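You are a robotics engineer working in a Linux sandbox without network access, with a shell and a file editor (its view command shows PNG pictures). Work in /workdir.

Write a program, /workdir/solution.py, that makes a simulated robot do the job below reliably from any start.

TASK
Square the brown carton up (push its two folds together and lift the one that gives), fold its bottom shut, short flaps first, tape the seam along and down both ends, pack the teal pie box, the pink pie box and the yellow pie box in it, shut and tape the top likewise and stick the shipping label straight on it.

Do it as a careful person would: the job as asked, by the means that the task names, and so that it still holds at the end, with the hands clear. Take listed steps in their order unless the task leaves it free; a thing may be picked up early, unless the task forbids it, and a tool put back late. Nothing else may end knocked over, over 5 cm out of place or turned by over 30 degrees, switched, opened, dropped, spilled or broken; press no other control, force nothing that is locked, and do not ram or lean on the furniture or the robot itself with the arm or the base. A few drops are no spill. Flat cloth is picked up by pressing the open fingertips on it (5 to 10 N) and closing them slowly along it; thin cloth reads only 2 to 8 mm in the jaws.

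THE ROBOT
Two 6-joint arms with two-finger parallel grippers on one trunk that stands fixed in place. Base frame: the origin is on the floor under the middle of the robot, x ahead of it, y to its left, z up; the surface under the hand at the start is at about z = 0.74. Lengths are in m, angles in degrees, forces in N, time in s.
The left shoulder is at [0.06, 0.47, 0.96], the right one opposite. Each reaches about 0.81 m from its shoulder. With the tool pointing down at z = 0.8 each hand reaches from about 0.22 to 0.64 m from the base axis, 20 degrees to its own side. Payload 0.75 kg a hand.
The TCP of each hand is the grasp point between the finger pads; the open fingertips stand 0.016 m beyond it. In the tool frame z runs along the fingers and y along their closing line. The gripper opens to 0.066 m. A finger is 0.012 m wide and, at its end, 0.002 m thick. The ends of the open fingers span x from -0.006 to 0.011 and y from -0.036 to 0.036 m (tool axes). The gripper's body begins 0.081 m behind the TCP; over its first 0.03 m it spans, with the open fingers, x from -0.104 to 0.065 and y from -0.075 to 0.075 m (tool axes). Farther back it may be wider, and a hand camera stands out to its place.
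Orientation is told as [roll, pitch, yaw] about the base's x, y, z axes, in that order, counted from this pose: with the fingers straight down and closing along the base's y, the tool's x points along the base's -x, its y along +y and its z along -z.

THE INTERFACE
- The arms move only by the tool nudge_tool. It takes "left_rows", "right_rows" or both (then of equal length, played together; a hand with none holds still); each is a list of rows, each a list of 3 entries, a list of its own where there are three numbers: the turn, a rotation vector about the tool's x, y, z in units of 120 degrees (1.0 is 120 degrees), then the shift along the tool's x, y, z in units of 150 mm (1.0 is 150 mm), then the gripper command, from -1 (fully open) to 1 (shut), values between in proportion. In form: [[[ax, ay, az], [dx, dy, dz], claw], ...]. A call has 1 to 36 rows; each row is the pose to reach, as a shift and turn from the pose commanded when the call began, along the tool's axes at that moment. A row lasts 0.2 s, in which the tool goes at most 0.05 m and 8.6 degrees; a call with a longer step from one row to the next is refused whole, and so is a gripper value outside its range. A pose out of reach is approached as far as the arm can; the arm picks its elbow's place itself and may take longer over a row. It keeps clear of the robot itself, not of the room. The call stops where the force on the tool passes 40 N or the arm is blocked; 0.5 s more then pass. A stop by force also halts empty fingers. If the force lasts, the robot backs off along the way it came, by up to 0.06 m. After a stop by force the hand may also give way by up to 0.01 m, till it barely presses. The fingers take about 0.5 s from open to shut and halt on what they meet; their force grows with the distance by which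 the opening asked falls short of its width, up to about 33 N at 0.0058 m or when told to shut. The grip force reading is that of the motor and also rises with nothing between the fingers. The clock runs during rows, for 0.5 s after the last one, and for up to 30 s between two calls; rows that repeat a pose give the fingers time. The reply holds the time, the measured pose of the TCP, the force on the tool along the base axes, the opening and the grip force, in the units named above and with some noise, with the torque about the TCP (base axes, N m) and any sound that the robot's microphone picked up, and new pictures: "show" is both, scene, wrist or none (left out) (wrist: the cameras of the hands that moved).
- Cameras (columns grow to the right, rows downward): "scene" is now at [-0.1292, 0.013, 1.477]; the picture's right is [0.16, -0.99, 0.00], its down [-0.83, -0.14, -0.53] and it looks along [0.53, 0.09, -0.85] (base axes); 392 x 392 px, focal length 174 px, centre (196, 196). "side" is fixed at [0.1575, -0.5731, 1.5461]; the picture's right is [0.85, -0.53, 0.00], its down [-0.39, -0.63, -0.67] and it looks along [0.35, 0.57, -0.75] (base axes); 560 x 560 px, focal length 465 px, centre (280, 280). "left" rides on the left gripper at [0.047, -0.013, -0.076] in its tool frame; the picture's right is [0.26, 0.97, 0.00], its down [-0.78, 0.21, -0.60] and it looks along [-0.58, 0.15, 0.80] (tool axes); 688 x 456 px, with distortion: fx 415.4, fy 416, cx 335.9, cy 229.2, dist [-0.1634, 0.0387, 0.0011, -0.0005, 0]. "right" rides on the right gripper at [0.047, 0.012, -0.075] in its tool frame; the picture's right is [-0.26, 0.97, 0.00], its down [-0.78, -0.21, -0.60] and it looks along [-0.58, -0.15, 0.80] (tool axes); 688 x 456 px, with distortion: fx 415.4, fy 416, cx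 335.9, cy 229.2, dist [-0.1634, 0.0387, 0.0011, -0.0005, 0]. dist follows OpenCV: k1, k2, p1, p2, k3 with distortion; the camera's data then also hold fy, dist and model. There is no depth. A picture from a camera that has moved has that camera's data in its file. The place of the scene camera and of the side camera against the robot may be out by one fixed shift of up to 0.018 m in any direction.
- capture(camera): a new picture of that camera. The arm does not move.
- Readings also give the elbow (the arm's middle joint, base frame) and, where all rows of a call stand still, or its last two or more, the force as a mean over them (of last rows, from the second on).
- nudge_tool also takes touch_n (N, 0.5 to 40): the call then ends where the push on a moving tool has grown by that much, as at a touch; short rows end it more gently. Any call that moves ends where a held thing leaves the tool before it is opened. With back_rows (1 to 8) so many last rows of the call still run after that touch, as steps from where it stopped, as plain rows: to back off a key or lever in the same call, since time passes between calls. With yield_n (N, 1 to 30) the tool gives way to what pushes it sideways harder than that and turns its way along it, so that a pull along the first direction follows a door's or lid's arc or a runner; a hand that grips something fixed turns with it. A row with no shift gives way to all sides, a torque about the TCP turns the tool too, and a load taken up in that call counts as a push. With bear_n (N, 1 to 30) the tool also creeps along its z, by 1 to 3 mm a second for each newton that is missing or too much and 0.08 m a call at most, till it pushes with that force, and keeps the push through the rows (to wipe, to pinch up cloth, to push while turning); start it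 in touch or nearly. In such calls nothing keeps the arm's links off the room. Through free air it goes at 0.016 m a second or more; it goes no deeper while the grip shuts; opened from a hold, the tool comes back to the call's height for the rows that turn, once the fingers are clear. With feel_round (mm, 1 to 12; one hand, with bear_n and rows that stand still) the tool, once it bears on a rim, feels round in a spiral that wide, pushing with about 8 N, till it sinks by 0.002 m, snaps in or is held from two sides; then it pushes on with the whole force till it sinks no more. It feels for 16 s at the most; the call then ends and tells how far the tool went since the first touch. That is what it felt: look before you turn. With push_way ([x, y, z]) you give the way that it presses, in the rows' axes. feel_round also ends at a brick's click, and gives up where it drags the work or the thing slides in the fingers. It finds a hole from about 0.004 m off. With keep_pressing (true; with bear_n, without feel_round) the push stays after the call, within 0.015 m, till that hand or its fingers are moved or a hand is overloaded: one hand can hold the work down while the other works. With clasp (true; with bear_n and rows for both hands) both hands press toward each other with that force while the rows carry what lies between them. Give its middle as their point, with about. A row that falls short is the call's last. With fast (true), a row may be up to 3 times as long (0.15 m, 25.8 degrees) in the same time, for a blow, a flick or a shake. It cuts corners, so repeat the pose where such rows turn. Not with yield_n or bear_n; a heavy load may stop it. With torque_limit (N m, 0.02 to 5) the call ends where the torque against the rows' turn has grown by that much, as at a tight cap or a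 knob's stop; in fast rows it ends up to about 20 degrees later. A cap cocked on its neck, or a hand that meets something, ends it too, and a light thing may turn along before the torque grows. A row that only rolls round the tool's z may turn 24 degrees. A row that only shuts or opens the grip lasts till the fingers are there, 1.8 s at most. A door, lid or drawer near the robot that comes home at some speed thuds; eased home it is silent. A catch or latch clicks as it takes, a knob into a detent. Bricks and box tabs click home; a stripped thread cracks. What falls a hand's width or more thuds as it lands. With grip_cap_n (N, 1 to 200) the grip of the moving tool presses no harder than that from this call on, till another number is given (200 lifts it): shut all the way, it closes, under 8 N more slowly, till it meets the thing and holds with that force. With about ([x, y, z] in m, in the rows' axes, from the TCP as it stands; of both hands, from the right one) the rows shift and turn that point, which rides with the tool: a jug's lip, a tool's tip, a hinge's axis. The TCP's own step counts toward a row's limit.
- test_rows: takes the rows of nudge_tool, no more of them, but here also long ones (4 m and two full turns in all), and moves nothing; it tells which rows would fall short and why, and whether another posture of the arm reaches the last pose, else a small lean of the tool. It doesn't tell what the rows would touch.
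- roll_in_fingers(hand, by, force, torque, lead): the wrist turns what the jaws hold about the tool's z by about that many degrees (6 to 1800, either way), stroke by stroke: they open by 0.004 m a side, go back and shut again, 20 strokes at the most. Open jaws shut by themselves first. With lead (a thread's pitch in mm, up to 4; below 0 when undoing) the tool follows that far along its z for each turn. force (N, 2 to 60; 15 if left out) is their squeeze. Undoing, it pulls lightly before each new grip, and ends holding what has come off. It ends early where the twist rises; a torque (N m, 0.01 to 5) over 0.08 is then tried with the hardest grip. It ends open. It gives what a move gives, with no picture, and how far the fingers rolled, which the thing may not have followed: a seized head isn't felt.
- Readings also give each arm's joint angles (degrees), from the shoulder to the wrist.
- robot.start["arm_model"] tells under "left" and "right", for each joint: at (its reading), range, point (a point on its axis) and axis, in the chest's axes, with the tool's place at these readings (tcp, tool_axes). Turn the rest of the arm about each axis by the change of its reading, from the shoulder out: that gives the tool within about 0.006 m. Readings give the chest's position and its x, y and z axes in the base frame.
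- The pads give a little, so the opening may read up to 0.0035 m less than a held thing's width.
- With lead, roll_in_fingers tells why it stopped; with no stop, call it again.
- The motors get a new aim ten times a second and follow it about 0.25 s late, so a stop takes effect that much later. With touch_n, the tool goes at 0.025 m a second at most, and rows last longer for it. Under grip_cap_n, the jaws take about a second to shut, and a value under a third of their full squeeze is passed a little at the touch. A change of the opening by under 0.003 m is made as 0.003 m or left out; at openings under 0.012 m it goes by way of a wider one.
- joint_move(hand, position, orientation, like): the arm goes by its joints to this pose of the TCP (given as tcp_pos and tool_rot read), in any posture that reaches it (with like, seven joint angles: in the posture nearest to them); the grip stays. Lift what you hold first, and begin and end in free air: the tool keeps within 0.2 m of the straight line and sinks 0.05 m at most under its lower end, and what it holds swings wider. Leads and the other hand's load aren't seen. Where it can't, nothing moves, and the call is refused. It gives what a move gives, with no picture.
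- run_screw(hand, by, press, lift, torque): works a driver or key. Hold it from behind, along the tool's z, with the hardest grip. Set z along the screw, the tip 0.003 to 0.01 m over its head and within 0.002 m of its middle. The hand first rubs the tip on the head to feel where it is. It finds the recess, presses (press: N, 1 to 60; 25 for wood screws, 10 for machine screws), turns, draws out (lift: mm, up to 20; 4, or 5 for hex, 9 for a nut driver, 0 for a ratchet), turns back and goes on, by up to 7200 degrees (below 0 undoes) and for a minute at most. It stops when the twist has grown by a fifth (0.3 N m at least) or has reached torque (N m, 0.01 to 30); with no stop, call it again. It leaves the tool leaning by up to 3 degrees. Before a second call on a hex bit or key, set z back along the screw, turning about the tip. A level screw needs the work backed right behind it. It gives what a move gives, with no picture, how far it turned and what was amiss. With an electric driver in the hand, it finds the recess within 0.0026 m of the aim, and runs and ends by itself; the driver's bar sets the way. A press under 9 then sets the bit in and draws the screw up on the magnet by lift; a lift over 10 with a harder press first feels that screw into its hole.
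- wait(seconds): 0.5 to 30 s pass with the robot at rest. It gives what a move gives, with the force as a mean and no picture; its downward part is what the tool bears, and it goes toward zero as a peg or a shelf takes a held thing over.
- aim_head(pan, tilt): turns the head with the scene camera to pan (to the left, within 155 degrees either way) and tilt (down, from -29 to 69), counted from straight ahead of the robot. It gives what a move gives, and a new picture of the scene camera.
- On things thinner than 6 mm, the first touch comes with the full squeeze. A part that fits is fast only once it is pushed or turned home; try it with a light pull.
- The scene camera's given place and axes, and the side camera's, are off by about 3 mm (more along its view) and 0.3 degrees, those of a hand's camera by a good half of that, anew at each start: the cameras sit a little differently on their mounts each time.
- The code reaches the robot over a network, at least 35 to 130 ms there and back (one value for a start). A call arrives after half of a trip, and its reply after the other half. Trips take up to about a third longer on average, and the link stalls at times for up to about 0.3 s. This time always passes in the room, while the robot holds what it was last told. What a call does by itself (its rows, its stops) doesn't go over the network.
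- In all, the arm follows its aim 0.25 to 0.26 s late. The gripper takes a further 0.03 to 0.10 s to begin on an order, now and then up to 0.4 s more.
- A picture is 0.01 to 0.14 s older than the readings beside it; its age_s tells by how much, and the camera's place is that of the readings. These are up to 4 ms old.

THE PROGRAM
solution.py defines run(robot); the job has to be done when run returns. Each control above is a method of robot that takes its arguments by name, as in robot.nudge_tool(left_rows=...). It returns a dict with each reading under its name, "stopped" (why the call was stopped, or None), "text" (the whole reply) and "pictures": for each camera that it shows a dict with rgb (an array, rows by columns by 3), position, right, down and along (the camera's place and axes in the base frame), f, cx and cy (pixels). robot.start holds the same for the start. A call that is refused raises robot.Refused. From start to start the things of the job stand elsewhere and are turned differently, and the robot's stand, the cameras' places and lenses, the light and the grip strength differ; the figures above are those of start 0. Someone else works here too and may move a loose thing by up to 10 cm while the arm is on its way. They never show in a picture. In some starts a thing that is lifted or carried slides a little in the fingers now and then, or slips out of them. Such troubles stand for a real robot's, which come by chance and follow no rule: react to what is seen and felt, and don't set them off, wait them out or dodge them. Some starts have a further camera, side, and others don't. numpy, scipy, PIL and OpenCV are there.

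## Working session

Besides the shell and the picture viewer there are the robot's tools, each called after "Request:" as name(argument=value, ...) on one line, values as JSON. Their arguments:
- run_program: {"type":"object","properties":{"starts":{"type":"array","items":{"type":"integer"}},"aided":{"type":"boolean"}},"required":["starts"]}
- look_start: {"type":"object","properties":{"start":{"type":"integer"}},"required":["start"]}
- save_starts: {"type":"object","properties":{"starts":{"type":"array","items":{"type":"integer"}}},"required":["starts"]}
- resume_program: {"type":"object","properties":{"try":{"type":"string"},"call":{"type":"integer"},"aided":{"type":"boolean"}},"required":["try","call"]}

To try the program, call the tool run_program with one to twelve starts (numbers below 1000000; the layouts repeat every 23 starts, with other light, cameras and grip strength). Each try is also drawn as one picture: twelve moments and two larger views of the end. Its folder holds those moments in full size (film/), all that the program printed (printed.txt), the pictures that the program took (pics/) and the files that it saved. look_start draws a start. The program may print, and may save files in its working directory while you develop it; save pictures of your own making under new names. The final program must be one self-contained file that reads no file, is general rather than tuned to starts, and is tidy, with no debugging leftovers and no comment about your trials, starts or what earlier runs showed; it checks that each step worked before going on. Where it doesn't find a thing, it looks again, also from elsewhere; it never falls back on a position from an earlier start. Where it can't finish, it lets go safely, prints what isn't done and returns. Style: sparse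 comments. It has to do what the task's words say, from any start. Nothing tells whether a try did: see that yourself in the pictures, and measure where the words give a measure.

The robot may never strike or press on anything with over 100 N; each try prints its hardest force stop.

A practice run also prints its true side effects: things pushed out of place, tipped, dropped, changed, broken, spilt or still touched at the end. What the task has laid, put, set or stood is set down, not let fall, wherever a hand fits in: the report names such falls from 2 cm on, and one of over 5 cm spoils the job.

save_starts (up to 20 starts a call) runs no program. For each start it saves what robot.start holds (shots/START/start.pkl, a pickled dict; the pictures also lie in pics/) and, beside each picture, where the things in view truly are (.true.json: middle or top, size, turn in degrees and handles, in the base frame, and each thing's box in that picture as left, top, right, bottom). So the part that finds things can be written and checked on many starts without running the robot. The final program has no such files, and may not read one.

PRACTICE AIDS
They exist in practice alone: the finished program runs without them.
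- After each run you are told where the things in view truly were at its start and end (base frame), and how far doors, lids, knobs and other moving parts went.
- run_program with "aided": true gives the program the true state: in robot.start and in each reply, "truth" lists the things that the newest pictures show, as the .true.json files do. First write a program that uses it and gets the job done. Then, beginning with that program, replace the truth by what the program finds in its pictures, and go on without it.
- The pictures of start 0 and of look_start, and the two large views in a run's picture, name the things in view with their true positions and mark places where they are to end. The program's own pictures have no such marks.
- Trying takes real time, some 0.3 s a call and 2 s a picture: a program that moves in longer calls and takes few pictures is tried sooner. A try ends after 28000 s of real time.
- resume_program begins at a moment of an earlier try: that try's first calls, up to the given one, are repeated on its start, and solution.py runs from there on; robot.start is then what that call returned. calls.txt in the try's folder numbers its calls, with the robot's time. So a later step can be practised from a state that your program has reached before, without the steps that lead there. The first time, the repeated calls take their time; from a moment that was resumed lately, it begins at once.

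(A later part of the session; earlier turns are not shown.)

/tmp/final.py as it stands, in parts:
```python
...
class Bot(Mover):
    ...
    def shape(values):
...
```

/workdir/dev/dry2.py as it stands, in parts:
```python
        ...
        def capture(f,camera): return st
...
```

```bash
cd /workdir && cat src/g_survey.py src/d_carton.py src/m_main.py
```

```text
# ---------------------------------------------------------------- survey and calibration

HEAD_AIMS = (-6, 38), (-12, 50), (4, 46)
CALIBRATION_VIEWS = {
    'left': [(-50, 20, 10, 0.36), (-40, 20, 30, 0.33), (-50, 20, -80, 0.27), (-30, 20, -100, 0.31), (10, 20, 40, 0.3),
             (40, 20, 0, 0.35), (70, 20, 100, 0.35)],
    'right': [(80, 20, 0, 0.41), (100, -40, -10, 0.27), (10, -15, -90, 0.27), (-20, 20, -10, 0.34), (-70, 20, -30, 0.36),
              (-100, -50, -80, 0.34), (-30, -5, 100, 0.26)]}


def find_flat(view):
    return find(view, FLAT, (0.5, -0.15), 0.33)


def survey(bot):
    """Finds the table's edge and the flat carton with the scene camera."""
    for name in HANDS:
        bot.travel(name, AWAY[name])
    for pan, tilt in HEAD_AIMS:
        bot.call('aim_head', pan=pan, tilt=tilt)
        view = bot.snap('scene')
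        bot.white['scene'] = table_white([view])
        view.balance(bot.white['scene'])
        bot.edge = table_edge(view)
        place = find_flat(view)
        if place is not None:
            bot.carton = Lying(*place, 2)
            return view
    raise Trouble('the flat carton was not found')


def calibration_views(bot, hand):
    views = []
    for how in CALIBRATION_VIEWS[hand.name]:
        aim = hand.viewing(bot.carton.at(0, 0.18, 0) + Y * (0.08 if hand is bot.left else -0.02), *how)
        inward = unit((hand.arm.shoulder - aim.p) * [1, 1, 0])
        for slid in (aim.moved(inward * by) for by in np.arange(0, 0.13, 0.02)):
            if hand.reaches(slid, 0.15) and bot.room(hand, hand.posture(slid)) > 0.03:
                bot.travel(hand.name, slid)
                bot.grip(hand.name, hand.w, 1)
                views.append(bot.snap(hand.name))
                break
    bot.travel(hand.name, AWAY[hand.name])
    bot.white[hand.name] = table_white(views)
    for view in views:
        view.balance(bot.white[hand.name])
    return views


def solve_calibration(bot, views):
    """Fits the joints' offsets and the mounts of arms and cameras so that all views agree on the flat carton."""
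    def shape(values):
        bot.head = values[3:9]
        for hand, own in zip(bot.hands.values(), values[9:].reshape(2, 14)):
            hand.q = hand.q + own[:6] - hand.offset
            hand.offset, hand.mount, hand.arm.base = own[:6], own[6:12], rot((*own[12:], 0))
        for view in views:
            bot.place(view)
        return FLAT.shape(values[:3])

    def mount(shift, turn):
        return np.r_[[shift] * 3, np.radians([turn] * 3)]

    arm = np.r_[np.radians([0.7, 0.4, 0.4, 2, 2, 2]), mount(0.002, 0.15), np.radians([0.3, 0.3])]
    found = fit(shape, np.r_[bot.carton.values[:3], np.zeros(34)], np.r_[0.02, 0.02, 3, mount(0.012, 0.3), arm, arm],
                views, BROWN, (0.045, 0.025, 0.012, 0.006, 0.003, 0.002), 0.0003)
    shape(found.values)
    return found


def calibrate(bot):
    before = survey(bot)
    views = [view for hand in bot.hands.values() for view in calibration_views(bot, hand)]
    after = bot.view('scene')
    place = find_flat(after)
    need(place is not None and abs((place - bot.carton.values[:3]) / [0.003, 0.003, 1]).max() < 1, 'the carton was moved')
    found = solve_calibration(bot, [before, after] + views)
    need(found.match > 0.7, 'the cameras do not agree on the carton')
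    bot.carton, bot.edge, bot.before = Lying(*found.values[:3], 2), table_edge(after), after


def seek(bot, name, what, finder, spots, tilt):
    """Looks for a thing with a hand's camera, at one spot after the other."""
    for spot in spots:
        bot.face(name, np.r_[spot, TABLE + 0.03], 0.42, tilt=tilt)
        place = finder(bot.view(name), spot)
        if place is not None:
            return place
    raise Trouble('the %s was not found' % what)


def find_gun(bot):
    def finder(view, spot):
        return find(view, GUN, np.add(spot, (0.08, 0)), 0.26, bot.carton.parts())

    bot.gun = seek(bot, 'right', 'tape gun', finder, [(0.42, -0.52), (0.42, -0.62), (0.47, -0.42), (0.34, -0.45)], -20)
    bot.things['gun'] = gun_blocks(bot.gun)


def find_label(bot):
    bot.label = seek(bot, 'left', 'label', label_on_feeder, [(0.66, 0.13), (0.62, 0.24), (0.62, 0.02), (0.56, 0.13)], 20)
    bot.things['feeder'] = feeder_blocks(bot.label)


def note_pies(bot, spot, reach):
    """Notes the unpacked pie boxes that the left camera shows round a spot, and returns their colours."""
    view, seen = bot.view('left'), set()
    for colour in PIES:
        place = None if colour in bot.packed else find(view, PIES[colour], spot, reach, bot.carton.parts())
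        if place is not None:
            bot.pies[colour], bot.things[colour] = place, pie_parts(place)
            seen.add(colour)
    return seen


def find_pies(bot):
    wanted = set(PIES) - set(bot.packed)
    for spot in ((0.44, 0.2), (0.42, 0.29), (0.42, 0.08), (0.52, 0.2), (0.34, 0.2), (0.45, -0.1)):
        bot.face('left', np.r_[spot, PIE_LEVEL], 0.42)
        wanted -= note_pies(bot, spot, 0.24)
        if not wanted:
            return
    raise Trouble('the %s pie box was not found' % min(wanted))


def find_things(bot):
    find_gun(bot)
    find_pies(bot)
    find_label(bot)
    bot.things.pop('unknown', None)


# ---------------------------------------------------------------- looking at the carton

def refit(views, guess):
    """The carton that the views show near the guess, and a score up to 1."""
    found = fit(lambda values: guess.like(*values).parts(), guess.values, guess.spread, views, BROWN, wobble=0.003)
    carton = guess.like(*found.values)
    parts = carton.parts()
    whole = [view for view in views if view.depth(np.concatenate(parts)).min() > 0.02]
    return found.match - 2 * np.mean([misfit(view, parts, BROWN) for view in whole]), carton


def flap_scores(view, flaps, others):
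    """How well each of the flaps fills the carton's silhouette, and how clearly its rim shows."""
    votes = evidence(view, BROWN) * (view.hidden == 0) * ~grown(view.silhouette(others + view.clutter), 0.002 * view.scale)
    shade, scores = np.log(view.light), []
    for flap in flaps:
        rim = np.linspace(flap[2:4].mean(0), flap[6:].mean(0), 30)
        pixels = view.pixel(rim)
        across = unit(pixels[-1] - pixels[0])[::-1] * [1, -1] * view.blur / 2
        contrast = np.ptp(sample(shade, np.array([pixels - across, pixels, pixels + across])), axis=0)
        shown = view.inside(pixels) & (sample(view.hidden, pixels[None])[0] < 0.3) & ~view.screened(rim, others)
        filled = votes[view.silhouette([flap]) > 0].sum() / view.scale ** 2
        scores.append(np.mean((np.minimum(contrast / 0.3, 1) - 0.4) * shown) + filled / 0.004)
    return np.array(scores)


def scan_flaps(views, carton, expected):
    """Turns one flap after the other to where the views show it."""
    flaps = list(carton.flaps)
    for i in (FAR, NEAR, LEFT, RIGHT):
        if i in (LEFT, RIGHT) and max(flaps[FAR], flaps[NEAR]) > 25:
            flaps[i] = 89
            continue
        angles = np.arange(0 if carton.inverted or i in (LEFT, RIGHT) else -60, 91, 2)
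        choices = [carton.with_flaps(*flaps[:i], angle, *flaps[i + 1:]).parts() for angle in angles]
        turned = [parts.pop(3 * i + 1) for parts in choices]
        scores = sum(flap_scores(view, turned, choices[0]) for view in views)
        flaps[i] = angles[np.argmax(scores - 0.5 * np.tanh(abs(angles - expected[i]) / 30))]
    return carton.with_flaps(*flaps)


def recognise(views, guess):
    score, carton = refit(views, guess)
    for _ in range(2):
        if isinstance(carton, Standing) and score > 0:
            other = scan_flaps(views, carton, guess.flaps)
            if abs(np.subtract(other.flaps, carton.flaps)).max() < 4:
                return score, other
            score, carton = refit(views, other)
    return score, carton


def look(bot, *names, also=()):
    """Measures the carton with the scene camera and those of the named hands, which move off it for that."""
    for name in sorted(names, key=lambda name: norm(bot.hands[name].tip - bot.carton.centre)):
        bot.face(name, bot.carton.centre, 0.42, -21 if name == 'left' else 32, 5)
    views = [bot.view(name) for name in ('scene', *names)]
    results = [recognise(views, bot.carton)]
    if results[0][0] < 0.6:
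        votes = evidence(views[0], BROWN)
        for guess in [bot.carton, *bot.carton.variants(), *also]:
            places = [(guess.x, guess.y, guess.yaw + by) for by in range(-45, 46, 9)]
            place = search(views[0], votes, lambda values: guess.like(*values).parts(), places, 0.15, 0.008)[1]
            results.append(recognise(views, guess.like(*place)))
    score, carton = max(results, key=lambda result: result[0])
    need(score > 0.3, 'the carton was not recognised')
    bot.carton, bot.before = carton, views[0]
    return views


def shifted(before, after, parts):
    """How much better the carton's earlier picture fits somewhere else than where it was."""
    pattern, votes = (evidence(view, BROWN) * (view.hidden == 0) for view in (before, after))
    pattern *= grown(before.silhouette(parts), 4)
    scores = cv2.matchTemplate(np.pad(votes, 30), pattern, cv2.TM_CCORR)
    return (scores.max() - scores[30, 30]) / abs(pattern).sum()


def still_there(bot):
    need(shifted(bot.before, bot.view('scene'), bot.carton.parts()) < 0.02, 'the carton has been moved')


# ---------------------------------------------------------------- the carton's shape

LONG, SHORT, HEIGHT, BOARD, FLAP = 0.21, 0.15, 0.101, 0.0034, 0.076
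FAR, NEAR, LEFT, RIGHT = range(4)


def carton_parts(centre, a, b, corner, upper, lower):
    """Walls and flaps. a runs along the long walls, b across; upper and lower are the flaps' angles."""
    c = np.cross(a, b)
    slant = a * cos(corner) + b * sin(corner)
    out = a * sin(corner) - b * cos(corner)
    sides = [(-slant * SHORT / 2, a, -b, LONG, 0), (slant * SHORT / 2, a, b, LONG, 0),
             (a * LONG / 2, slant, out, SHORT, 0.004), (-a * LONG / 2, slant, -out, SHORT, 0.004)]
    parts = []
    for i, (middle, along, normal, width, short) in enumerate(sides):
        edge = HEIGHT / 2 - short
        parts.append(block(centre + middle, (along, c, normal), (-width / 2, width / 2), (-edge, edge), (0, BOARD)))
        for end, angle in ((c, upper[i]), (-c, lower[i])):
            axes = along, end * cos(angle) - normal * sin(angle), normal * cos(angle) + end * sin(angle)
            half, thick = width / 2 - 0.003, np.interp(angle, (0, 90), (0, -BOARD / 2)) + np.array([0, BOARD])
            parts.append(block(centre + middle + end * edge, axes, (-half, half), (0, FLAP), thick))
    return parts


class Lying:
    """The carton on one long wall: that wall's middle, its heading, and the corner's angle (2 when flat)."""

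    def __init__(self, x, y, yaw, corner):
        self.values = self.x, self.y, self.yaw, self.corner = x, y, yaw, corner
        self.along, self.away = heading(yaw), heading(yaw + 90)
        self.axes = about(Z, yaw + 90)
        self.centre = self.at(0, LONG / 2 + SHORT / 2 * cos(corner), BOARD + SHORT / 2 * sin(corner))
        self.spread = 0.02, 0.02, 6, 0.1 if corner < 3 else 12

    def at(self, away, along, height):
        """A point measured from the middle of the lower left fold."""
        return np.array([self.x, self.y, TABLE]) + self.away * away + self.along * (along - LONG / 2) + Z * height

    def like(self, *values):
        return Lying(*values, *self.values[len(values):])

    def variants(self):
        return [Lying(*self.values[:3], corner) for corner in (2, 20, 45, 75, 100)]

    def parts(self):
        return carton_parts(self.centre, self.along, Z, self.corner, [0] * 4, [0] * 4)


class Standing:
    """The carton on end: the middle and heading of its upper opening, its corner's angle and its upper flaps."""

    def __init__(self, x, y, yaw, corner, *flaps, inverted):
        self.values = (x, y, yaw, corner, *flaps)
        self.x, self.y, self.yaw, self.corner, self.flaps, self.inverted = x, y, yaw, corner, flaps, inverted
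        self.a, self.far = heading(yaw), heading(yaw - 90)
        self.top = np.array([x, y, TABLE + HEIGHT + (FLAP if inverted else BOARD / 2)])
        self.centre = self.at(0, 0, -HEIGHT / 2)
        self.shut = min(flaps) > 75
        self.spread = 0.02, 0.02, 6, 6 if inverted else 1, 1, 1, 1, 1

    def at(self, along, far=0.0, height=0.0):
        return self.top + self.a * along + self.far * far + Z * height

    def like(self, *values):
        return Standing(*values, *self.values[len(values):], inverted=self.inverted)

    def with_flaps(self, far=None, near=None, left=None, right=None):
        flaps = [old if new is None else new for old, new in zip(self.flaps, (far, near, left, right))]
        return self.like(*self.values[:4], *flaps)

    def facing(self, yaw):
        """The same carton, described with the heading that is nearest to yaw."""
        same = abs(nearest(self.yaw, yaw) - yaw) <= 90
        flaps = self.flaps if same else [self.flaps[i] for i in (NEAR, FAR, RIGHT, LEFT)]
        return self.like(self.x, self.y, nearest(self.yaw, yaw, 180), self.corner, *flaps)

    def variants(self):
        return [self.with_flaps(*flaps) for flaps in
                ((0, 0, 0, 0), (0, 0, 60, 60), (40, 0, 85, 85), (48, 48, 88, 88), (90, 90, 90, 90))]

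    def parts(self):
        return carton_parts(self.centre, self.a, -self.far, self.corner, self.flaps, [0 if self.inverted else 90] * 4)


def flap_axes(out, angle):
    """The way from a flap's hinge to its edge, and its outer normal; out is the wall's."""
    return Z * cos(angle) - out * sin(angle), out * cos(angle) + Z * sin(angle)


# ---------------------------------------------------------------- the job

def retreat(bot):
    for _ in range(3):
        if bot.lay_gun_back and holds_gun(bot):
            with suppress(Trouble):
                bot.lay_gun_back(bot)
    for name in HANDS:
        bot.release(name)


def attempt(bot, steps, tries=5):
    """Runs the steps, which skip what is already done; after trouble it looks afresh and starts over."""
    for count in range(tries):
        try:
            if count and bot.gun is not None:
                look(bot, *HANDS)
            if bot.lay_gun_back:
                recover_gun(bot)
            for step in steps:
                step(bot)
            return True
        except (Trouble, ValueError, IndexError, cv2.error) as trouble:
            print('Trouble: %s.' % trouble)
            retreat(bot)
    return False


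def phases():
    return {'find the things': [calibrate, find_things],
            'square the carton up, shut and tape its bottom':
                [square_up, turn_over, fold_bottom_shorts, bring_to_work, shut_and_tape],
            'stand the carton on its bottom': [turn_back],
            'pack the pie boxes': [pack_pies],
            'shut and tape the top': [ready_top, fold_top_shorts, bring_to_work, shut_and_tape],
            'stick the label on': [bring_to_work, stick_label]}


def work(bot, undone):
    for what, steps in list(undone.items()):
        if not attempt(bot, steps):
            break
        del undone[what]
    for name in HANDS:
        with suppress(Trouble):
            bot.travel(name, AWAY[name])
    print('Not done: %s.' % '; '.join(undone) if undone else 'The carton is packed, taped and labelled.')


def run(robot):
    work(Bot(robot), phases())
```

```bash
cd /workdir && cat runs/091_start18/moves.txt | sed -n 22,56p | cut -c1-200; cat dev/lk.py; python3 dev/lk.py 091_start18 109; sed -n 72,116p runs/091_start18/calls.txt | cut -c1-120
```

```text
82 [] l [0.3405, -0.1008, 0.7612] F[3.5, -14.2, -6.7] w0.0000 q77,67,50,123,-59,8 r [0.4308, -0.3396, 0.7728] F[6.6, -1.0, -6.1] w0.0601 q-1,35,113,58,55,-50
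83 [1471, 475] l [0.3425, -0.098, 0.7603] F[2.7, -16.1, -7.1] w0.0000 q77,67,50,123,-59,8
84 [1471, 475] l [0.3411, -0.0976, 0.761] F[3.5, -15.4, -6.0] w0.0000 q77,66,51,122,-58,9
85 [] l [0.348, -0.098, 0.7613] F[-2.9, 11.9, 4.0] w0.0000 q76,66,50,122,-58,8
86 [1471, 475] l [0.348, -0.098, 0.7613] F[-3.2, 12.1, 3.8] w0.0000 q76,66,50,122,-58,8
87 [1471, 475] l [0.3494, -0.0989, 0.7615] F[-2.9, 12.2, 4.2] w0.0000 q76,67,50,122,-58,7
88 [] l [0.3548, -0.0998, 0.7617] F[-2.9, 13.2, 4.0] w0.0000 q76,67,49,123,-58,6
89 [1471, 475] l [0.3541, -0.0991, 0.7606] F[-0.3, -0.1, -3.7] w0.0000 q75,67,49,123,-58,6
90 [] l [0.3599, -0.101, 0.7601] F[-3.8, 13.3, 3.7] w0.0000 q75,68,47,123,-58,5
91 [] l [0.3613, -0.0996, 0.758] F[-4.5, 2.6, 18.5] w0.0000 q75,68,47,123,-57,6
92 [] r [0.4296, -0.3112, 0.772] F[5.1, -1.9, -5.3] w0.0601 q3,35,113,61,52,-48
93 [1477] r [0.4307, -0.3076, 0.8014] F[4.4, -1.4, -7.5] w0.0605 q4,31,113,58,54,-43
94 [1477] r [0.4312, -0.2762, 0.8514] F[0.8, -2.0, -6.7] w0.0603 q8,24,112,56,56,-33
95 [1477] r [0.4238, -0.1, 0.88] F[-6.6, -7.1, 3.7] w0.0603 q32,28,98,57,46,-10
96 [1477] r [0.4279, -0.2556, 0.8725] F[-0.1, 0.0, 3.4] w0.0601 q11,21,112,56,56,-29
97 [] l [0.3626, -0.0996, 0.7578] F[-1.1, 2.3, 1.5] w0.0000 q75,68,48,123,-57,6
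98 [] l [0.3651, -0.099, 0.7629] F[4.4, -15.1, -6.5] w0.0120 q74,68,47,123,-58,5
99 [] l [0.3651, -0.0989, 0.7629] F[4.6, -15.0, -7.5] w0.0120 q74,68,47,123,-58,5 r [0.4269, -0.2559, 0.8707] F[-0.8, -0.4, 2.4] w0.0601 q11,21,112,56,56,-29
100 [] l [0.3336, -0.1018, 0.7655] F[2.0, -15.5, -6.9] w0.0120 q78,66,50,123,-59,8 r [0.428, -0.3043, 0.8722] F[7.3, -0.2, -4.2] w0.0601 q4,20,113,53,60,-33
101 [] l [0.3323, -0.0995, 0.8337] F[4.0, -14.9, -6.2] w0.0122 q78,58,54,125,-62,3 r [0.43, -0.3064, 0.9378] F[0.9, 0.6, -4.8] w0.0601 q4,13,109,48,67,-23
102 [1112, 447] l [0.3238, -0.0779, 0.8951] F[3.2, -13.8, -4.2] w0.0122 q78,47,63,126,-64,2
103 [1112, 443] l [0.3556, -0.2156, 1.0945] F[0.1, -3.8, -3.7] w0.0120 q68,43,52,82,-6,-6
105 [1112, 447] l [0.409, 0.0598, 1.0762] F[0.4, -1.1, -3.6] w0.0659 q49,39,28,2,105,-28
106 [1112, 447] r [0.4052, -0.2515, 1.0931] F[1.5, 0.2, -4.1] w0.0659 q31,7,74,2,94,-40
110 [1112, 447] l [0.3556, 0.4558, 1.0789] F[6.3, -0.9, 3.2] w0.0659 q4,-11,98,-3,94,2
111 [1112, 447] r [0.1468, -0.1497, 0.9779] F[-0.9, 0.9, 2.9] w0.0659 q112,10,143,-95,88,63
112 [1112, 447] r [0.1514, -0.1287, 0.9158] F[1.2, -3.3, 4.2] w0.0399 q109,26,139,-98,88,74
114 [] r [0.1517, -0.1281, 0.9111] F[1.3, -2.8, 3.5] w0.0399 q109,27,138,-98,88,75
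115 [] r [0.2003, -0.1052, 0.9093] F[0.7, -3.8, 2.9] w0.0399 q98,28,136,-109,84,74
118 [] r [0.1947, -0.1073, 0.9317] F[-1.3, 5.9, -6.6] w0.0521 q99,22,137,-107,83,70
119 [] r [0.15, -0.1281, 0.9327] F[-0.7, 4.1, -6.2] w0.0521 q109,22,139,-97,87,70
120 [] r [0.1518, -0.1279, 1.0133] F[0.5, -0.4, -5.2] w0.0521 q109,5,138,-96,85,53
121 [1112, 447] r [0.2729, -0.2449, 1.1262] F[0.1, 0.2, -4.1] w0.0659 q46,-10,89,2,98,-43
123 [1112, 447] l [0.2739, 0.0719, 1.1033] F[-5.0, 7.9, -6.3] w0.0659 q62,19,55,-0,103,-27
129 [1112, 447] l [0.2739, 0.0719, 1.1033] F[-3.7, 8.6, -5.1] w0.0659 q62,19,55,-0,103,-27
# lk.py RUN_startS call [call..]: the views of a look with the BROWN mask
exec(open('/workdir/dev/lib.py').read())
run=sys.argv[1]; I=[];N=[]
for c in map(int,sys.argv[2:]):
    V=[v for k in range(c-2,c+1) for v in load(run,'%04d_'%k)]
    for v in V:
        im=draw(v); m=v.share(BROWN)>BROWN.share; e=m^~grown(~m,1); im[e]=(0,255,0)
        c0=np.r_[v.carton[:2],0.88]; k=2.5 if v.name=='scene' else 0.9; im=cv2.resize(im,None,fx=k,fy=k); x,y=(v.pixel(c0)*k).astype(int); w,h=520,400
        im=cv2.copyMakeBorder(im,h,h,w,w,0)[y+h//2:y+h//2+h,x+w//2:x+w//2+w]; I.append(im); N.append(v.file[:-4])
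    while len(I)%3: I.append(I[0]*0); N.append('')
sheet(I,3,names=N)
72 107.4 s capture
73 110.8 s nudge_tool
74 114.6 s nudge_tool
75 115.8 s joint_move
76 118.4 s nudge_tool
77 120.2 s nudge_tool
78 124.2 s nudge_tool
79 124.3 s capture
80 125.5 s nudge_tool
81 128.1 s nudge_tool
82 129.3 s nudge_tool
83 130.2 s nudge_tool
84 131.2 s nudge_tool
85 132.6 s nudge_tool
86 133.6 s nudge_tool
87 134.6 s nudge_tool
88 136.1 s nudge_tool
89 137.1 s nudge_tool
90 138.7 s nudge_tool
91 140.9 s nudge_tool
92 143.4 s nudge_tool
93 144.6 s nudge_tool
94 146.2 s nudge_tool
95 149.8 s nudge_tool
96 153.2 s nudge_tool
97 154.8 s nudge_tool
98 155.9 s nudge_tool
99 156.7 s nudge_tool
100 157.7 s nudge_tool
101 159.1 s nudge_tool
102 162.4 s nudge_tool
103 164.9 s nudge_tool
104 166.1 s joint_move
105 169.6 s nudge_tool
106 173.3 s nudge_tool
107 173.4 s capture
108 173.5 s capture
109 173.6 s capture
110 177.6 s nudge_tool
111 183.5 s nudge_tool
112 184.8 s nudge_tool
113 184.9 s capture
114 185.7 s nudge_tool
115 187.1 s nudge_tool
116 187.2 s capture
```

View /workdir/runs/091_start18/film.png

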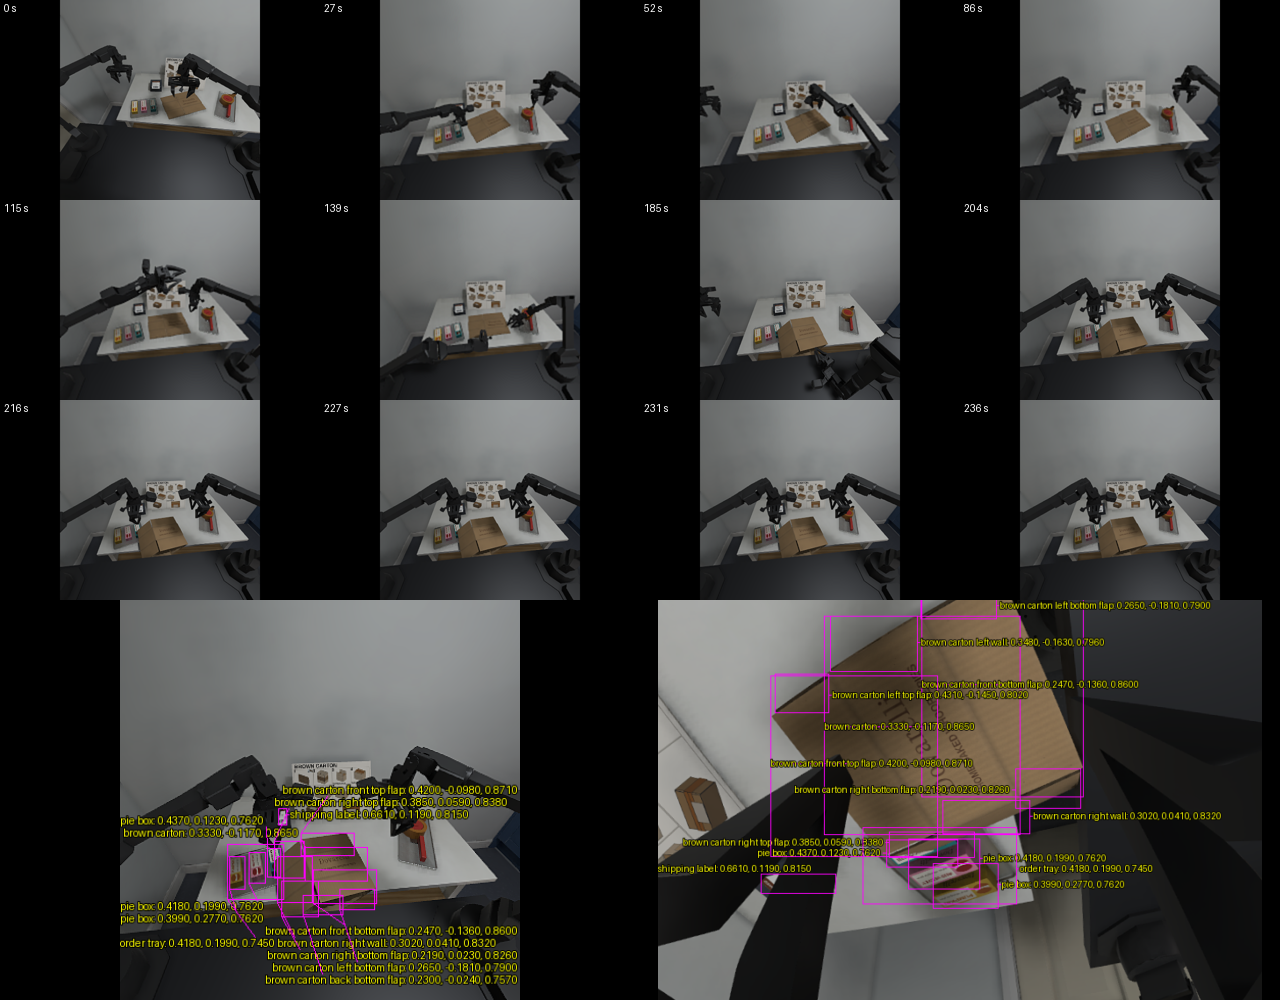

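View /tmp/m.png

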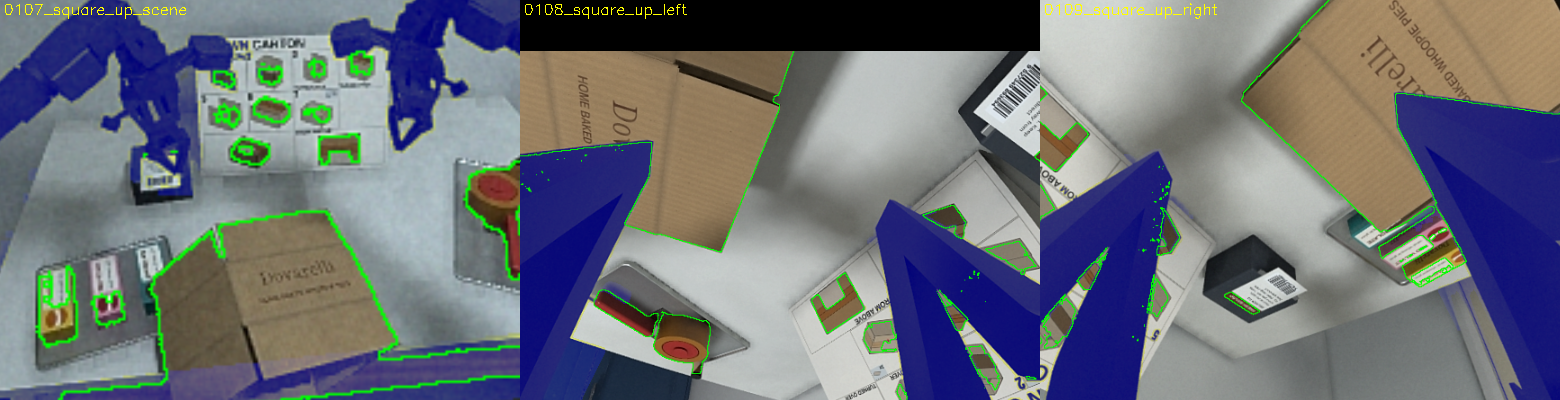

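```bash
cd /workdir && cat src/f_bot.py && cat dev/hooks.py dev/m2.py dev/r.py | cut -c1-260
```

```text
# ---------------------------------------------------------------- the robot in its room

def box(*spans):
    return block(ZERO, np.eye(3), *spans)


def gap(points, corners):
    """Signed distances from points to a block."""
    edges = corners[[4, 2, 1]] - corners[0]
    sizes = np.linalg.norm(edges, axis=1)
    local = (points - corners[0]) @ (edges / sizes[:, None]).T
    beyond = np.maximum(-local, local - sizes)
    return np.linalg.norm(beyond.clip(0), axis=-1) + beyond.max(-1).clip(max=0)


def clearance(balls, blocks):
    centres, radii = balls
    return min((gap(centres, corners) - radii).min() for corners in blocks)


AWAY = {name: Aim(np.array([0.36, 0.45 * side, 1.08]), from_rpy(ZERO), 0.066) for name, side in zip(HANDS, (1, -1))}


class Bot(Mover):
    """Looks with the cameras and moves round the things that it knows of."""

    def __init__(self, robot):
        super().__init__(robot)
        self.head, self.white = np.zeros(6), {}
        self.edge = self.carton = self.before = self.gun = self.gun_home = self.label = None
        self.lay_gun_back = None  # while the tape gun is out of its place: the step that suits the hold on it
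        self.pies, self.packed = {}, []
        self.things = {'robot': [box((-0.5, 0.16), (-0.7, 0.7), (0, 0.825))],
                       'table': [box((0.18, 1.2), (-1, 1), (0, TABLE))],
                       'leaflet': [box((0.72, 1.2), (-0.45, 0.05), (0, 1.0))],
                       'unknown': [box((0.18, 1.2), (-1, 1), (0, 0.82))]}

    def snap(self, name):
        arms = self.left.bodies() + self.right.bodies()
        picture = self.robot.capture(camera=name)['pictures'][name]
        view = View(name, picture, arms, self.hands[name].reading if name in HANDS else None)
        self.place(view)
        return view

    def place(self, view):
        hand = self.hands.get(view.name)
        view.place(hand.mount if hand else self.head, hand)

    def view(self, name):
        view = self.snap(name)
        view.balance(self.white[name])
        view.clutter = view.ahead(self.things.get('gun', []) + self.things.get('yellow', []))
        if name == 'scene':
            view.hidden[view.silhouette([box((self.edge, self.edge), (-1, 1), (TABLE - 0.25, TABLE))]) > 0] = 1
        return view

    def face(self, name, target, distance, turn=0, tilt=-20):
        """Points a hand's camera at the target, from as steeply above it as the hand can get."""
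        hand = self.hands[name]
        for aim in (hand.viewing(target, turn, t, 0, distance) for t in range(tilt, 60, 6)):
            if hand.reaches(aim, 0.2) and self.room(hand, hand.posture(aim)) > 0.03:
                return self.travel(name, aim)
        raise Trouble('the %s hand cannot get a view' % name)

    def touch(self, depth=0.004, **aims):
        """Presses along each aim's force, and returns for each hand the step from its aim to the surface."""
        ways = {name: unit(aim.F) for name, aim in aims.items()}
        self.go(step=0.003, hold=1, **{name: aim.moved(ways[name] * depth) for name, aim in aims.items()})
        return [way * (way @ self.hands[name].beyond(aims[name])) for name, way in ways.items()]

    def withdraw(self, by=0.07, **shifts):
        """Takes the force off the hands, then moves each by its shift and lifts it."""
        self.go(**{name: self.hands[name].aim.pushing() for name in shifts})
        self.go(**{name: self.hands[name].aim.moved(shift) for name, shift in shifts.items()})
        self.go(**{name: self.hands[name].aim.up(by) for name in shifts})

    def release(self, name):
        """Lets go and lifts the hand off the work."""
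        hand = self.hands[name]
        hand.carry()
        if self.room(hand, hand.q) < 0.03 or hand.F.any():
            free = hand.now.opened(min(0.066, max(hand.w, hand.width + 0.012)))
            for aim in (free, free.back(0.05), free.back(0.05).up(0.08)):
                with suppress(Trouble):
                    self.go(step=0.015, hold=1, **{name: aim})

    def obstacles(self, *but):
        blocks = [corners for name, thing in self.things.items() if name not in but for corners in thing]
        return blocks + (self.carton.parts() if self.carton and 'carton' not in but else [])

    def room(self, hand, q):
        """How far the arm in the posture q stays from everything."""
        centres, radii = balls = hand.balls(q)
        others, sizes = (self.right if hand is self.left else self.left).balls()
        apart = np.linalg.norm(centres[::3, None] - others[::2], axis=-1) - radii[::3, None] - sizes[::2]
        return min(clearance(balls, self.obstacles()), apart.min() - 0.02)

    def travel(self, name, aim, then=()):
        """Goes to an aim through free air, in a posture that suits the aims that follow."""
        hand = self.hands[name]
        goal = hand.posture(aim, then)
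        need(hand.arm.solve(aim.p, aim.R, goal)[1] > -1, 'the %s hand cannot reach its place' % name)

        def raised(q, by):
            p, R = hand.arm.pose(q)
            inward = unit((hand.arm.shoulder - p) * [1, 1, 0])
            options = [hand.arm.solve(p + by * (Z + share * inward), R, q)[0] for share in (0.4, 0.6, 0.8, 1)]
            return max((v for v in options if hand.arm.room(v)[3:].min() > 0), key=lambda v: min(v[2], 0.7), default=q)

        def margin(route):
            legs = zip([hand.q] + route, route)
            return min(self.room(hand, q) for a, b in legs for q in np.linspace(a, b, 2 + int(abs(b - a).max() / 0.1)))

        enough = min(0.03, self.room(hand, hand.q), self.room(hand, goal)) - 0.004
        routes = [[goal]]
        for by in (0.06, 0.12, 0.2):
            first, last = raised(hand.q, by), raised(goal, by)
            routes += [[first, goal], [last, goal], [first, last, goal]]
        routes.append([first, hand.posture(AWAY[name]), last, goal])
        for q in next((route for route in routes if margin(route) > enough), None) or max(routes, key=margin):
            self.swing(hand, q, aim.w if q is goal else None)
        if hand.lost or abs(hand.q - hand.joints).max() > 0.04:
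            self.jump(hand, goal)
        if aim.w is not None and aim.w != hand.w:
            self.grip(name, aim.w, 1)



# ======================= DEV HOOKS =======================
import pickle, time, glob, os, traceback
np.set_printoptions(precision=4, suppress=True, linewidth=200)
DRY = globals().get('DRY', False)
_LOG = open('log.txt', 'w'); _CALLS = open('moves.txt', 'w')
FRESH = set(); QUIET = [0]; SCORES = []; LASTFIT = [None]; NC = [0]; LAST = [None]; TRUTH = {}; T0 = time.time(); TAG = ['start']
def log(*a): print('c%d' % NC[0], *a, file=_LOG, flush=True)
class Spy:
    def __init__(s, r): s.r = r; s.start = r.start; s.Refused = r.Refused
    def __getattr__(s, k):
        def f(**a):
            try: rep = getattr(s.r, k)(**a)
            except s.r.Refused as e: NC[0] += 1; log('REFUSED', k, e); raise
            NC[0] += 1; LAST[0] = rep
            if k == 'nudge_tool' and TAG[0] != 'calibrate' and not DRY: print(NC[0], [f.lineno for f in traceback.extract_stack()[-7:-1] if f.name not in ('call', 'send', 'run', 'follow', 'go')], *['%s %s F%s w%.4f q%s' % (h[0], rep[h + '_tcp_pos'], rep[h + '_
            if rep.get('stopped'): log('STOP', rep['stopped'])
            extra = [l for l in rep['text'].split('\n') if l and not l.startswith(('left', 'right', 'chest', 'head', 't:', 'pictures', 'stop'))]
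            if extra and k != 'capture': log('  TEXT', [e[:150] for e in extra])
            if k == 'capture':
                T = {}
                for t in rep.get('truth', []): T.setdefault(t['name'].replace('brown carton', 'C').strip(), []).append(t)
                al=getattr(BOTS[0],'align',None)
                for t in sum(T.values(),[]) if al else []:
                    if 'centre' in t: t['centre']=about(Z,al[1])@(t['centre']-al[0])+al[2]
                    if 'yaw' in t: t['yaw']+=al[1]
                TRUTH.update(T); FRESH.update(T); s.seen = T
            return rep
        return f
_snap = Bot.snap
BOTS = [None]
def snap(self, name):
    BOTS[0] = self
    v = _snap(self, name)
    if not DRY:
        os.makedirs('v', exist_ok=True); d = dict(v.__dict__); d['rgb'] = cv2.imencode('.png', v.rgb)[1]; d.pop('hidden')
        pickle.dump(dict(view=d, truth=self.robot.seen, white=self.white, carton=self.carton and self.carton.values), open('v/%04d_%s_%s.pkl' % (NC[0], TAG[0], name), 'wb'))
    return v
Bot.snap = snap
def pack_state(o):
    if isinstance(o, (Hand, Arm, Lying, Standing, View)) or type(o).__name__ in ('Grip',): return ('@', type(o).__name__, pack_state(o.__dict__))
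    if isinstance(o, dict): return {k: pack_state(v) for k, v in o.items()}
    return o
def unpack_state(o):
    if isinstance(o, tuple) and len(o) == 3 and isinstance(o[0], str) and o[0] == '@':
        c = globals()[o[1]]; x = c.__new__(c); x.__dict__.update(unpack_state(o[2])); return x
    if isinstance(o, dict): return {k: unpack_state(v) for k, v in o.items()}
    return o
def keep(bot, name):
    if name == 'calibrate' and 'C' in TRUTH: t = TRUTH['C'][0]; bot.align = np.r_[t['centre'][:2], 0], bot.carton.yaw - t['yaw'], np.r_[bot.carton.values[:2], 0]
    log('KEEP', name, 'real %.0f' % (time.time() - T0))
    pickle.dump((NC[0], pack_state({k: v for k, v in bot.__dict__.items() if k not in ('robot', 'left', 'right')})), open(name + '.state', 'wb'))
def restore(robot, run, name):
    n, d = pickle.load(open(glob.glob('/workdir/runs/%s*/%s.state' % (run, name))[0], 'rb')); NC[0] = n
    bot = Bot.__new__(Bot); bot.__dict__.update(unpack_state(d)); bot.left, bot.right = bot.hands['left'], bot.hands['right']; bot.robot = robot
    return bot
_fit = fit
def fit(shape, guess, spread, views, *a, **k):
    t = time.time(); f = _fit(shape, guess, spread, views, *a, **k)
    LASTFIT[0] = f
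    QUIET[0] or log('  FIT', ''.join(v.name[0] for v in views), f.values[:8].round(4), 'sd', f.doubt[:8].round(4) if len(guess) < 9 else '', 'm%.2f n %d %.1fs' % (f.match, f.count, time.time() - t)); return f
def true_carton(bot):
    """(x, y, yaw, corner, flaps) as the truth has it, in the terms of bot.carton."""
    T = {k[1:].strip(): v[0] for k, v in TRUTH.items() if k[0] == 'C' and k in FRESH}
    walls = [T[k]['now'] for k in ('left wall', 'right wall') if k in T] or [180 - T[k]['now'] for k in ('back wall',) if k in T]
    if not walls: return None
    th = np.mean(walls); e = np.array([-cos(th), sin(th), 0]); A, B = [], []
    M = {'': -0.0765 * e, 'back wall': 0.0765 * e, 'left wall': X * 0.1067, 'right wall': -X * 0.1067}
    for k, m in M.items():
        if k in T: A.append(m); B.append(T[k]['centre'])
        for end, sg in (('top', 1), ('bottom', -1)):
            f = (k.split()[0] if k else 'front') + ' %s flap' % end
            if f in T:
                an = T[f]['now']; lg = k in ('', 'back wall'); n = unit(m * Y) if lg else np.sign(m[0]) * np.array([sin(th), cos(th), 0])
                A.append(m + Z * sg * ((0.0505 if lg else 0.0465) + 0.038 * cos(an)) - n * 0.038 * sin(an)); B.append(T[f]['centre'])
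    if len(A) < 4: return None
    A, B = np.array(A), np.array(B); R = Rotation.align_vectors(B - B.mean(0), A - A.mean(0))[0].as_matrix(); c = B.mean(0) - R @ A.mean(0)
    fl = lambda w, end: T.get('%s %s flap' % (w, end), {}).get('now', np.nan)
    if abs(R[2, 2]) < 0.9: p = c + R @ M['']; return np.r_[p[:2], nearest(bearing(-R[:, 0]), -90), th, R[2, 1]]
    end = 'bottom' if R[2, 2] < 0 else 'top'; inv = R[2, 2] < 0
    s = Standing(*c[:2], bearing(R[:, 0]), th if inv else 180 - th, *[fl(w, end) for w in (('back', 'front') if inv else ('front', 'back')) + ('left', 'right')], inverted=inv)
    return np.r_[s.facing(bot.carton.yaw).values, abs(R[2, 2])]
def short(v): return None if v is None else ' '.join('%.0f' % (x * (1000 if i < 2 else 1)) if abs(x) > 1 or i < 2 or x == 0 else '%.2f' % x for i, x in enumerate(v))
_look = look; _refit = refit; _misfit = misfit; _find = find; _touch = Bot.touch; _need = need
def refit(views, guess):
    QUIET[0] = 1; s, c = _refit(views, guess); QUIET[0] = 0; SCORES.append('%.2f' % s); return s, c
def look(bot, *n, **k):
    SCORES.clear(); FRESH.clear(); old = bot.carton.values
    try: return _look(bot, *n, **k)
    finally: log('look', TAG[0], 's' + ','.join(SCORES), '| exp', short(old), '| got', short(bot.carton.values), '| true', DRY or short(true_carton(bot)))
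_shifted = shifted
def shifted(*a):
    m = _shifted(*a); m > 0.002 and log('  shifted %.3f' % m); return m
def find(view, kind, *a):
    QUIET[0] = 1; r = _find(view, kind, *a); QUIET[0] = 0; t = None
    if kind is GUN and 'red tape gun' in FRESH: e = TRUTH['red tape gun'][0]; t = np.r_[(e['centre'] + about(Z, e['yaw']) @ [.1425, -.05, 0])[:2], e['yaw']]
    if kind in PIES.values() and 'pie box' in FRESH and r is not None: e = min(TRUTH['pie box'], key=lambda e: norm(r[:2] - e['centre'][:2])); t = np.r_[e['centre'][:2], nearest(e['yaw'], r[2], 180)]
    log('find', next((k for k, x in dict(PIES, gun=GUN, flat=FLAT).items() if x is kind), 'other'), short(r), 'm%.2f' % (LASTFIT[0].match if LASTFIT[0] else 0), '| err', None if t is None or r is None else short(r - t)); return r
def touch(self, *a, **k):
    r = _touch(self, *a, **k); log('  touch', {n[0]: round(float(o @ unit(k[n].F)) * 1e3, 1) for n, o in zip(k, r)}); return r
Bot.touch = touch
_taped = taped; _look_inside = look_inside; _return_gun = return_gun
def taped(bot):
    r = _taped(bot); log('taped', r); return r
def look_inside(bot):
    _look_inside(bot); C = bot.carton
    log('inside', bot.packed, [[int(1e3 * (t['centre'] - C.at(0, 0, -HEIGHT)) @ e) for e in (C.a, C.far, Z)] for t in TRUTH.get('pie box', []) if not DRY and norm((t['centre'] - C.top)[:2]) < .12])
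def return_gun(bot, *a):
    import sys; e = sys.exc_info()[1]
    if e: log('GUN TROUBLE', str(e)[:100])
    _return_gun(bot, *a)
_lot = label_on_top
def label_on_top(bot):
    r = _lot(bot); C = bot.carton; t = TRUTH.get('shipping label', [None])[0]
    r and log('on top', short(r), '| true', t and not DRY and short([(t['centre'] - C.top) @ C.a, (t['centre'] - C.top) @ C.far, nearest(t['yaw'] + 90 - C.yaw, 0, 180)])); return r
_lof = label_on_feeder
def label_on_feeder(view, spot):
    QUIET[0] = 1; r = _lof(view, spot); QUIET[0] = 0; t = None
    if 'shipping label' in FRESH: e = TRUTH['shipping label'][0]; t = np.r_[(e['centre'] - heading(e['yaw'] + 90) * 0.057)[:2], e['yaw'] + 90]
    log('find label', short(r), '| err', None if t is None or r is None else short(r - t)); return r
NAMES = 'calibrate find_things square_up turn_over fold_bottom_shorts bring_to_work shut_and_tape turn_back open_for_packing pack_pies ready_top fold_top_shorts stick_label'.split()
class Stop(BaseException): pass
LASTSTAGE = [None]; TROUBLES = [0, 99]; SKIP = [0]
def _wrap(name, f):
    def wrapped(bot):
        n = name.replace('fold_', '').replace('_and_', '_') + ('2' if len(bot.packed) == 3 and name in ('bring_to_work', 'shut_and_tape') else ''); TAG[0] = n; c = NC[0]
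        f(bot)
        if NC[0] > c: keep(bot, n)
        if n == LASTSTAGE[0]: raise Stop
    return wrapped
for _n in NAMES: globals()[_n] = _wrap(_n, globals()[_n])
_retreat = retreat
def retreat(bot):
    import sys; e = sys.exc_info()[1]
    log('TROUBLE', TAG[0], str(e)[:110], [f.lineno for f in traceback.extract_tb(e.__traceback__) if f.lineno > 1050 and f.name not in ('attempt', 'wrapped')]); TROUBLES[0] += 1
    if not DRY:
        for c in ('scene', 'side'):
            try: bot.robot.capture(camera=c)
            except Exception: pass
    if DRY or TROUBLES[0] >= TROUBLES[1]: raise Stop
    _retreat(bot)
def stages(bot, phase=0, last=None, troubles=3, skip=0):
    LASTSTAGE[0] = last; TROUBLES[1] = troubles; P = dict(list(phases().items())[phase:]); k = next(iter(P)); P[k] = P[k][skip:]
    try: work(bot, P)
    except Stop: pass
    except Exception: log(traceback.format_exc())
def run(robot): stages(Bot(Spy(robot)), troubles=6)
```

```bash
cd /workdir && cat > solution.py <<'E'
def run(robot):
    for c in ('scene','left'):
        r=robot.capture(camera=c)
    print([(t['name'],t['centre']) for t in r.get('truth',[]) if t['name'] in('brown carton','brown carton back wall')])
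E
```

```text
(no output)
```

Request:
resume_program(try="091_start18", call=101, aided=true)

```text
start 18: the program ran to its end; ended at 159 s after 2 calls; force stops 0; side effects: order carton front bottom is still touched; picture: runs/092_start18/film.png
truly, at the start (base frame, m): brown carton middle [0.473, -0.077, 0.742], turned -68.0 degrees; pie box middle [0.437, 0.122, 0.762], turned 14.0 degrees; brown carton inside top [0.431, -0.094, 0.818], turned -68.0 degrees; pie box middle [0.418, 0.199, 0.762], turned 14.0 degrees; pie box middle [0.399, 0.277, 0.762], turned 14.0 degrees; shipping label middle [0.661, 0.119, 0.815], turned -85.0 degrees; order tray middle [0.418, 0.199, 0.745], turned -76.0 degrees; brown carton left bottom flap middle [0.383, -0.081, 0.748], turned to 0.0 degrees (shut 90.0, open 0.0); brown carton front bottom flap middle [0.39, -0.111, 0.742], turned to 0.0 degrees (shut 90.0, open 0.0); brown carton left wall middle [0.461, -0.049, 0.748], turned to 2.0 degrees (shut 90.0, open 0.0); brown carton back bottom flap middle [0.447, -0.249, 0.751], turned to 0.0 degrees (shut 90.0, open 0.0); brown carton left top flap middle [0.54, -0.017, 0.748], turned to 0.0 degrees (shut 90.0, open 0.0); brown carton right bottom flap middle [0.462, -0.276, 0.744], turned to -0.0 degrees (shut 90.0, open 0.0); brown carton back wall middle [0.529, -0.216, 0.751], turned to 178.0 degrees (shut 90.0, open 0.0); brown carton front top flap middle [0.555, -0.043, 0.742], turned to 0.0 degrees (shut 90.0, open 0.0); label feeder middle [0.687, 0.121, 0.777], turned -85.0 degrees
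truly, at the end (base frame, m): brown carton middle [0.452, -0.071, 0.778], turned -89.0 degrees; pie box middle [0.437, 0.122, 0.762], turned 14.0 degrees; brown carton inside top [0.43, -0.073, 0.864], turned -89.0 degrees; pie box middle [0.418, 0.199, 0.762], turned 14.0 degrees; pie box middle [0.399, 0.277, 0.762], turned 14.0 degrees; shipping label middle [0.661, 0.119, 0.815], turned -85.0 degrees; brown carton front bottom flap middle [0.366, -0.074, 0.803], turned to 0.2 degrees (shut 90.0, open 0.0); brown carton left bottom flap middle [0.387, -0.007, 0.867], turned to 0.0 degrees (shut 90.0, open 0.0); brown carton right bottom flap middle [0.392, -0.219, 0.862], turned to 1.4 degrees (shut 90.0, open 0.0); brown carton back bottom flap middle [0.405, -0.153, 0.928], turned to 0.0 degrees (shut 90.0, open 0.0); brown carton right wall middle [0.473, -0.218, 0.838], turned to 58.6 degrees (shut 90.0, open 0.0); brown carton left wall middle [0.469, -0.005, 0.843], turned to 58.6 degrees (shut 90.0, open 0.0); brown carton back wall middle [0.491, -0.151, 0.903], turned to 121.4 degrees (shut 90.0, open 0.0); brown carton right top flap middle [0.555, -0.215, 0.814], turned to -0.0 degrees (shut 90.0, open 0.0); brown carton front top flap middle [0.537, -0.069, 0.754], turned to 0.6 degrees (shut 90.0, open 0.0); brown carton back top flap middle [0.576, -0.148, 0.879], turned to -1.2 degrees (shut 90.0, open 0.0)
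truly, parts that move: brown carton left bottom flap turns from 90 (shut) to 0 (open) degrees: 0 at the start, 0 to 0 on the way, 0 at the end; brown carton front bottom flap turns from 90 (shut) to 0 (open) degrees: 0 at the start, 0 to 1.4 on the way, 0.2 at the end; brown carton left wall turns from 90 (shut) to 0 (open) degrees: 2 at the start, 2 to 123.5 on the way, 58.6 at the end; brown carton back bottom flap turns from 90 (shut) to 0 (open) degrees: 0 at the start, 0 to 0 on the way, 0 at the end; brown carton left top flap turns from 90 (shut) to 0 (open) degrees: 0 at the start, 0 to 7.6 on the way, 1.3 at the end; brown carton right bottom flap turns from 90 (shut) to 0 (open) degrees: -0 at the start, -0 to 2.3 on the way, 1.4 at the end; brown carton back wall turns from 90 (shut) to 0 (open) degrees: 178 at the start, 56.5 to 178 on the way, 121.4 at the end; brown carton front top flap turns from 90 (shut) to 0 (open) degrees: 0 at the start, 0 to 0.6 on the way, 0.6 at the end
[('brown carton', [0.452, -0.071, 0.778]), ('brown carton back wall', [0.491, -0.151, 0.903])]
```

```bash
cd /workdir && ls runs/092_start18/pics runs/092_start18/film; python3 -c "
import cv2,glob,numpy as np
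f=sorted(glob.glob('runs/092_start18/pics/*.png'))[-2:];print(f)
I=[cv2.imread(x) for x in f]
a=[i for i in I if i.shape[0]==i.shape[1]][0]; b=[i for i in I if i.shape[0]!=i.shape[1]][0]
a=cv2.resize(a[180:340,90:250],(684,684),interpolation=cv2.INTER_CUBIC); b=cv2.resize(b,None,fx=1.5,fy=1.5)
cv2.imwrite('/tmp/m.png',np.hstack([a,b]))"
```

```text
runs/092_start18/film:
00_0s.png
01_11s.png
02_33s.png
03_46s.png
04_58s.png
05_73s.png
06_91s.png
07_103s.png
08_118s.png
09_133s.png
10_158s.png
11_159s.png

runs/092_start18/pics:
126_scene.json
126_scene.png
127_left.json
127_left.png
['runs/092_start18/pics/126_scene.png', 'runs/092_start18/pics/127_left.png']
```

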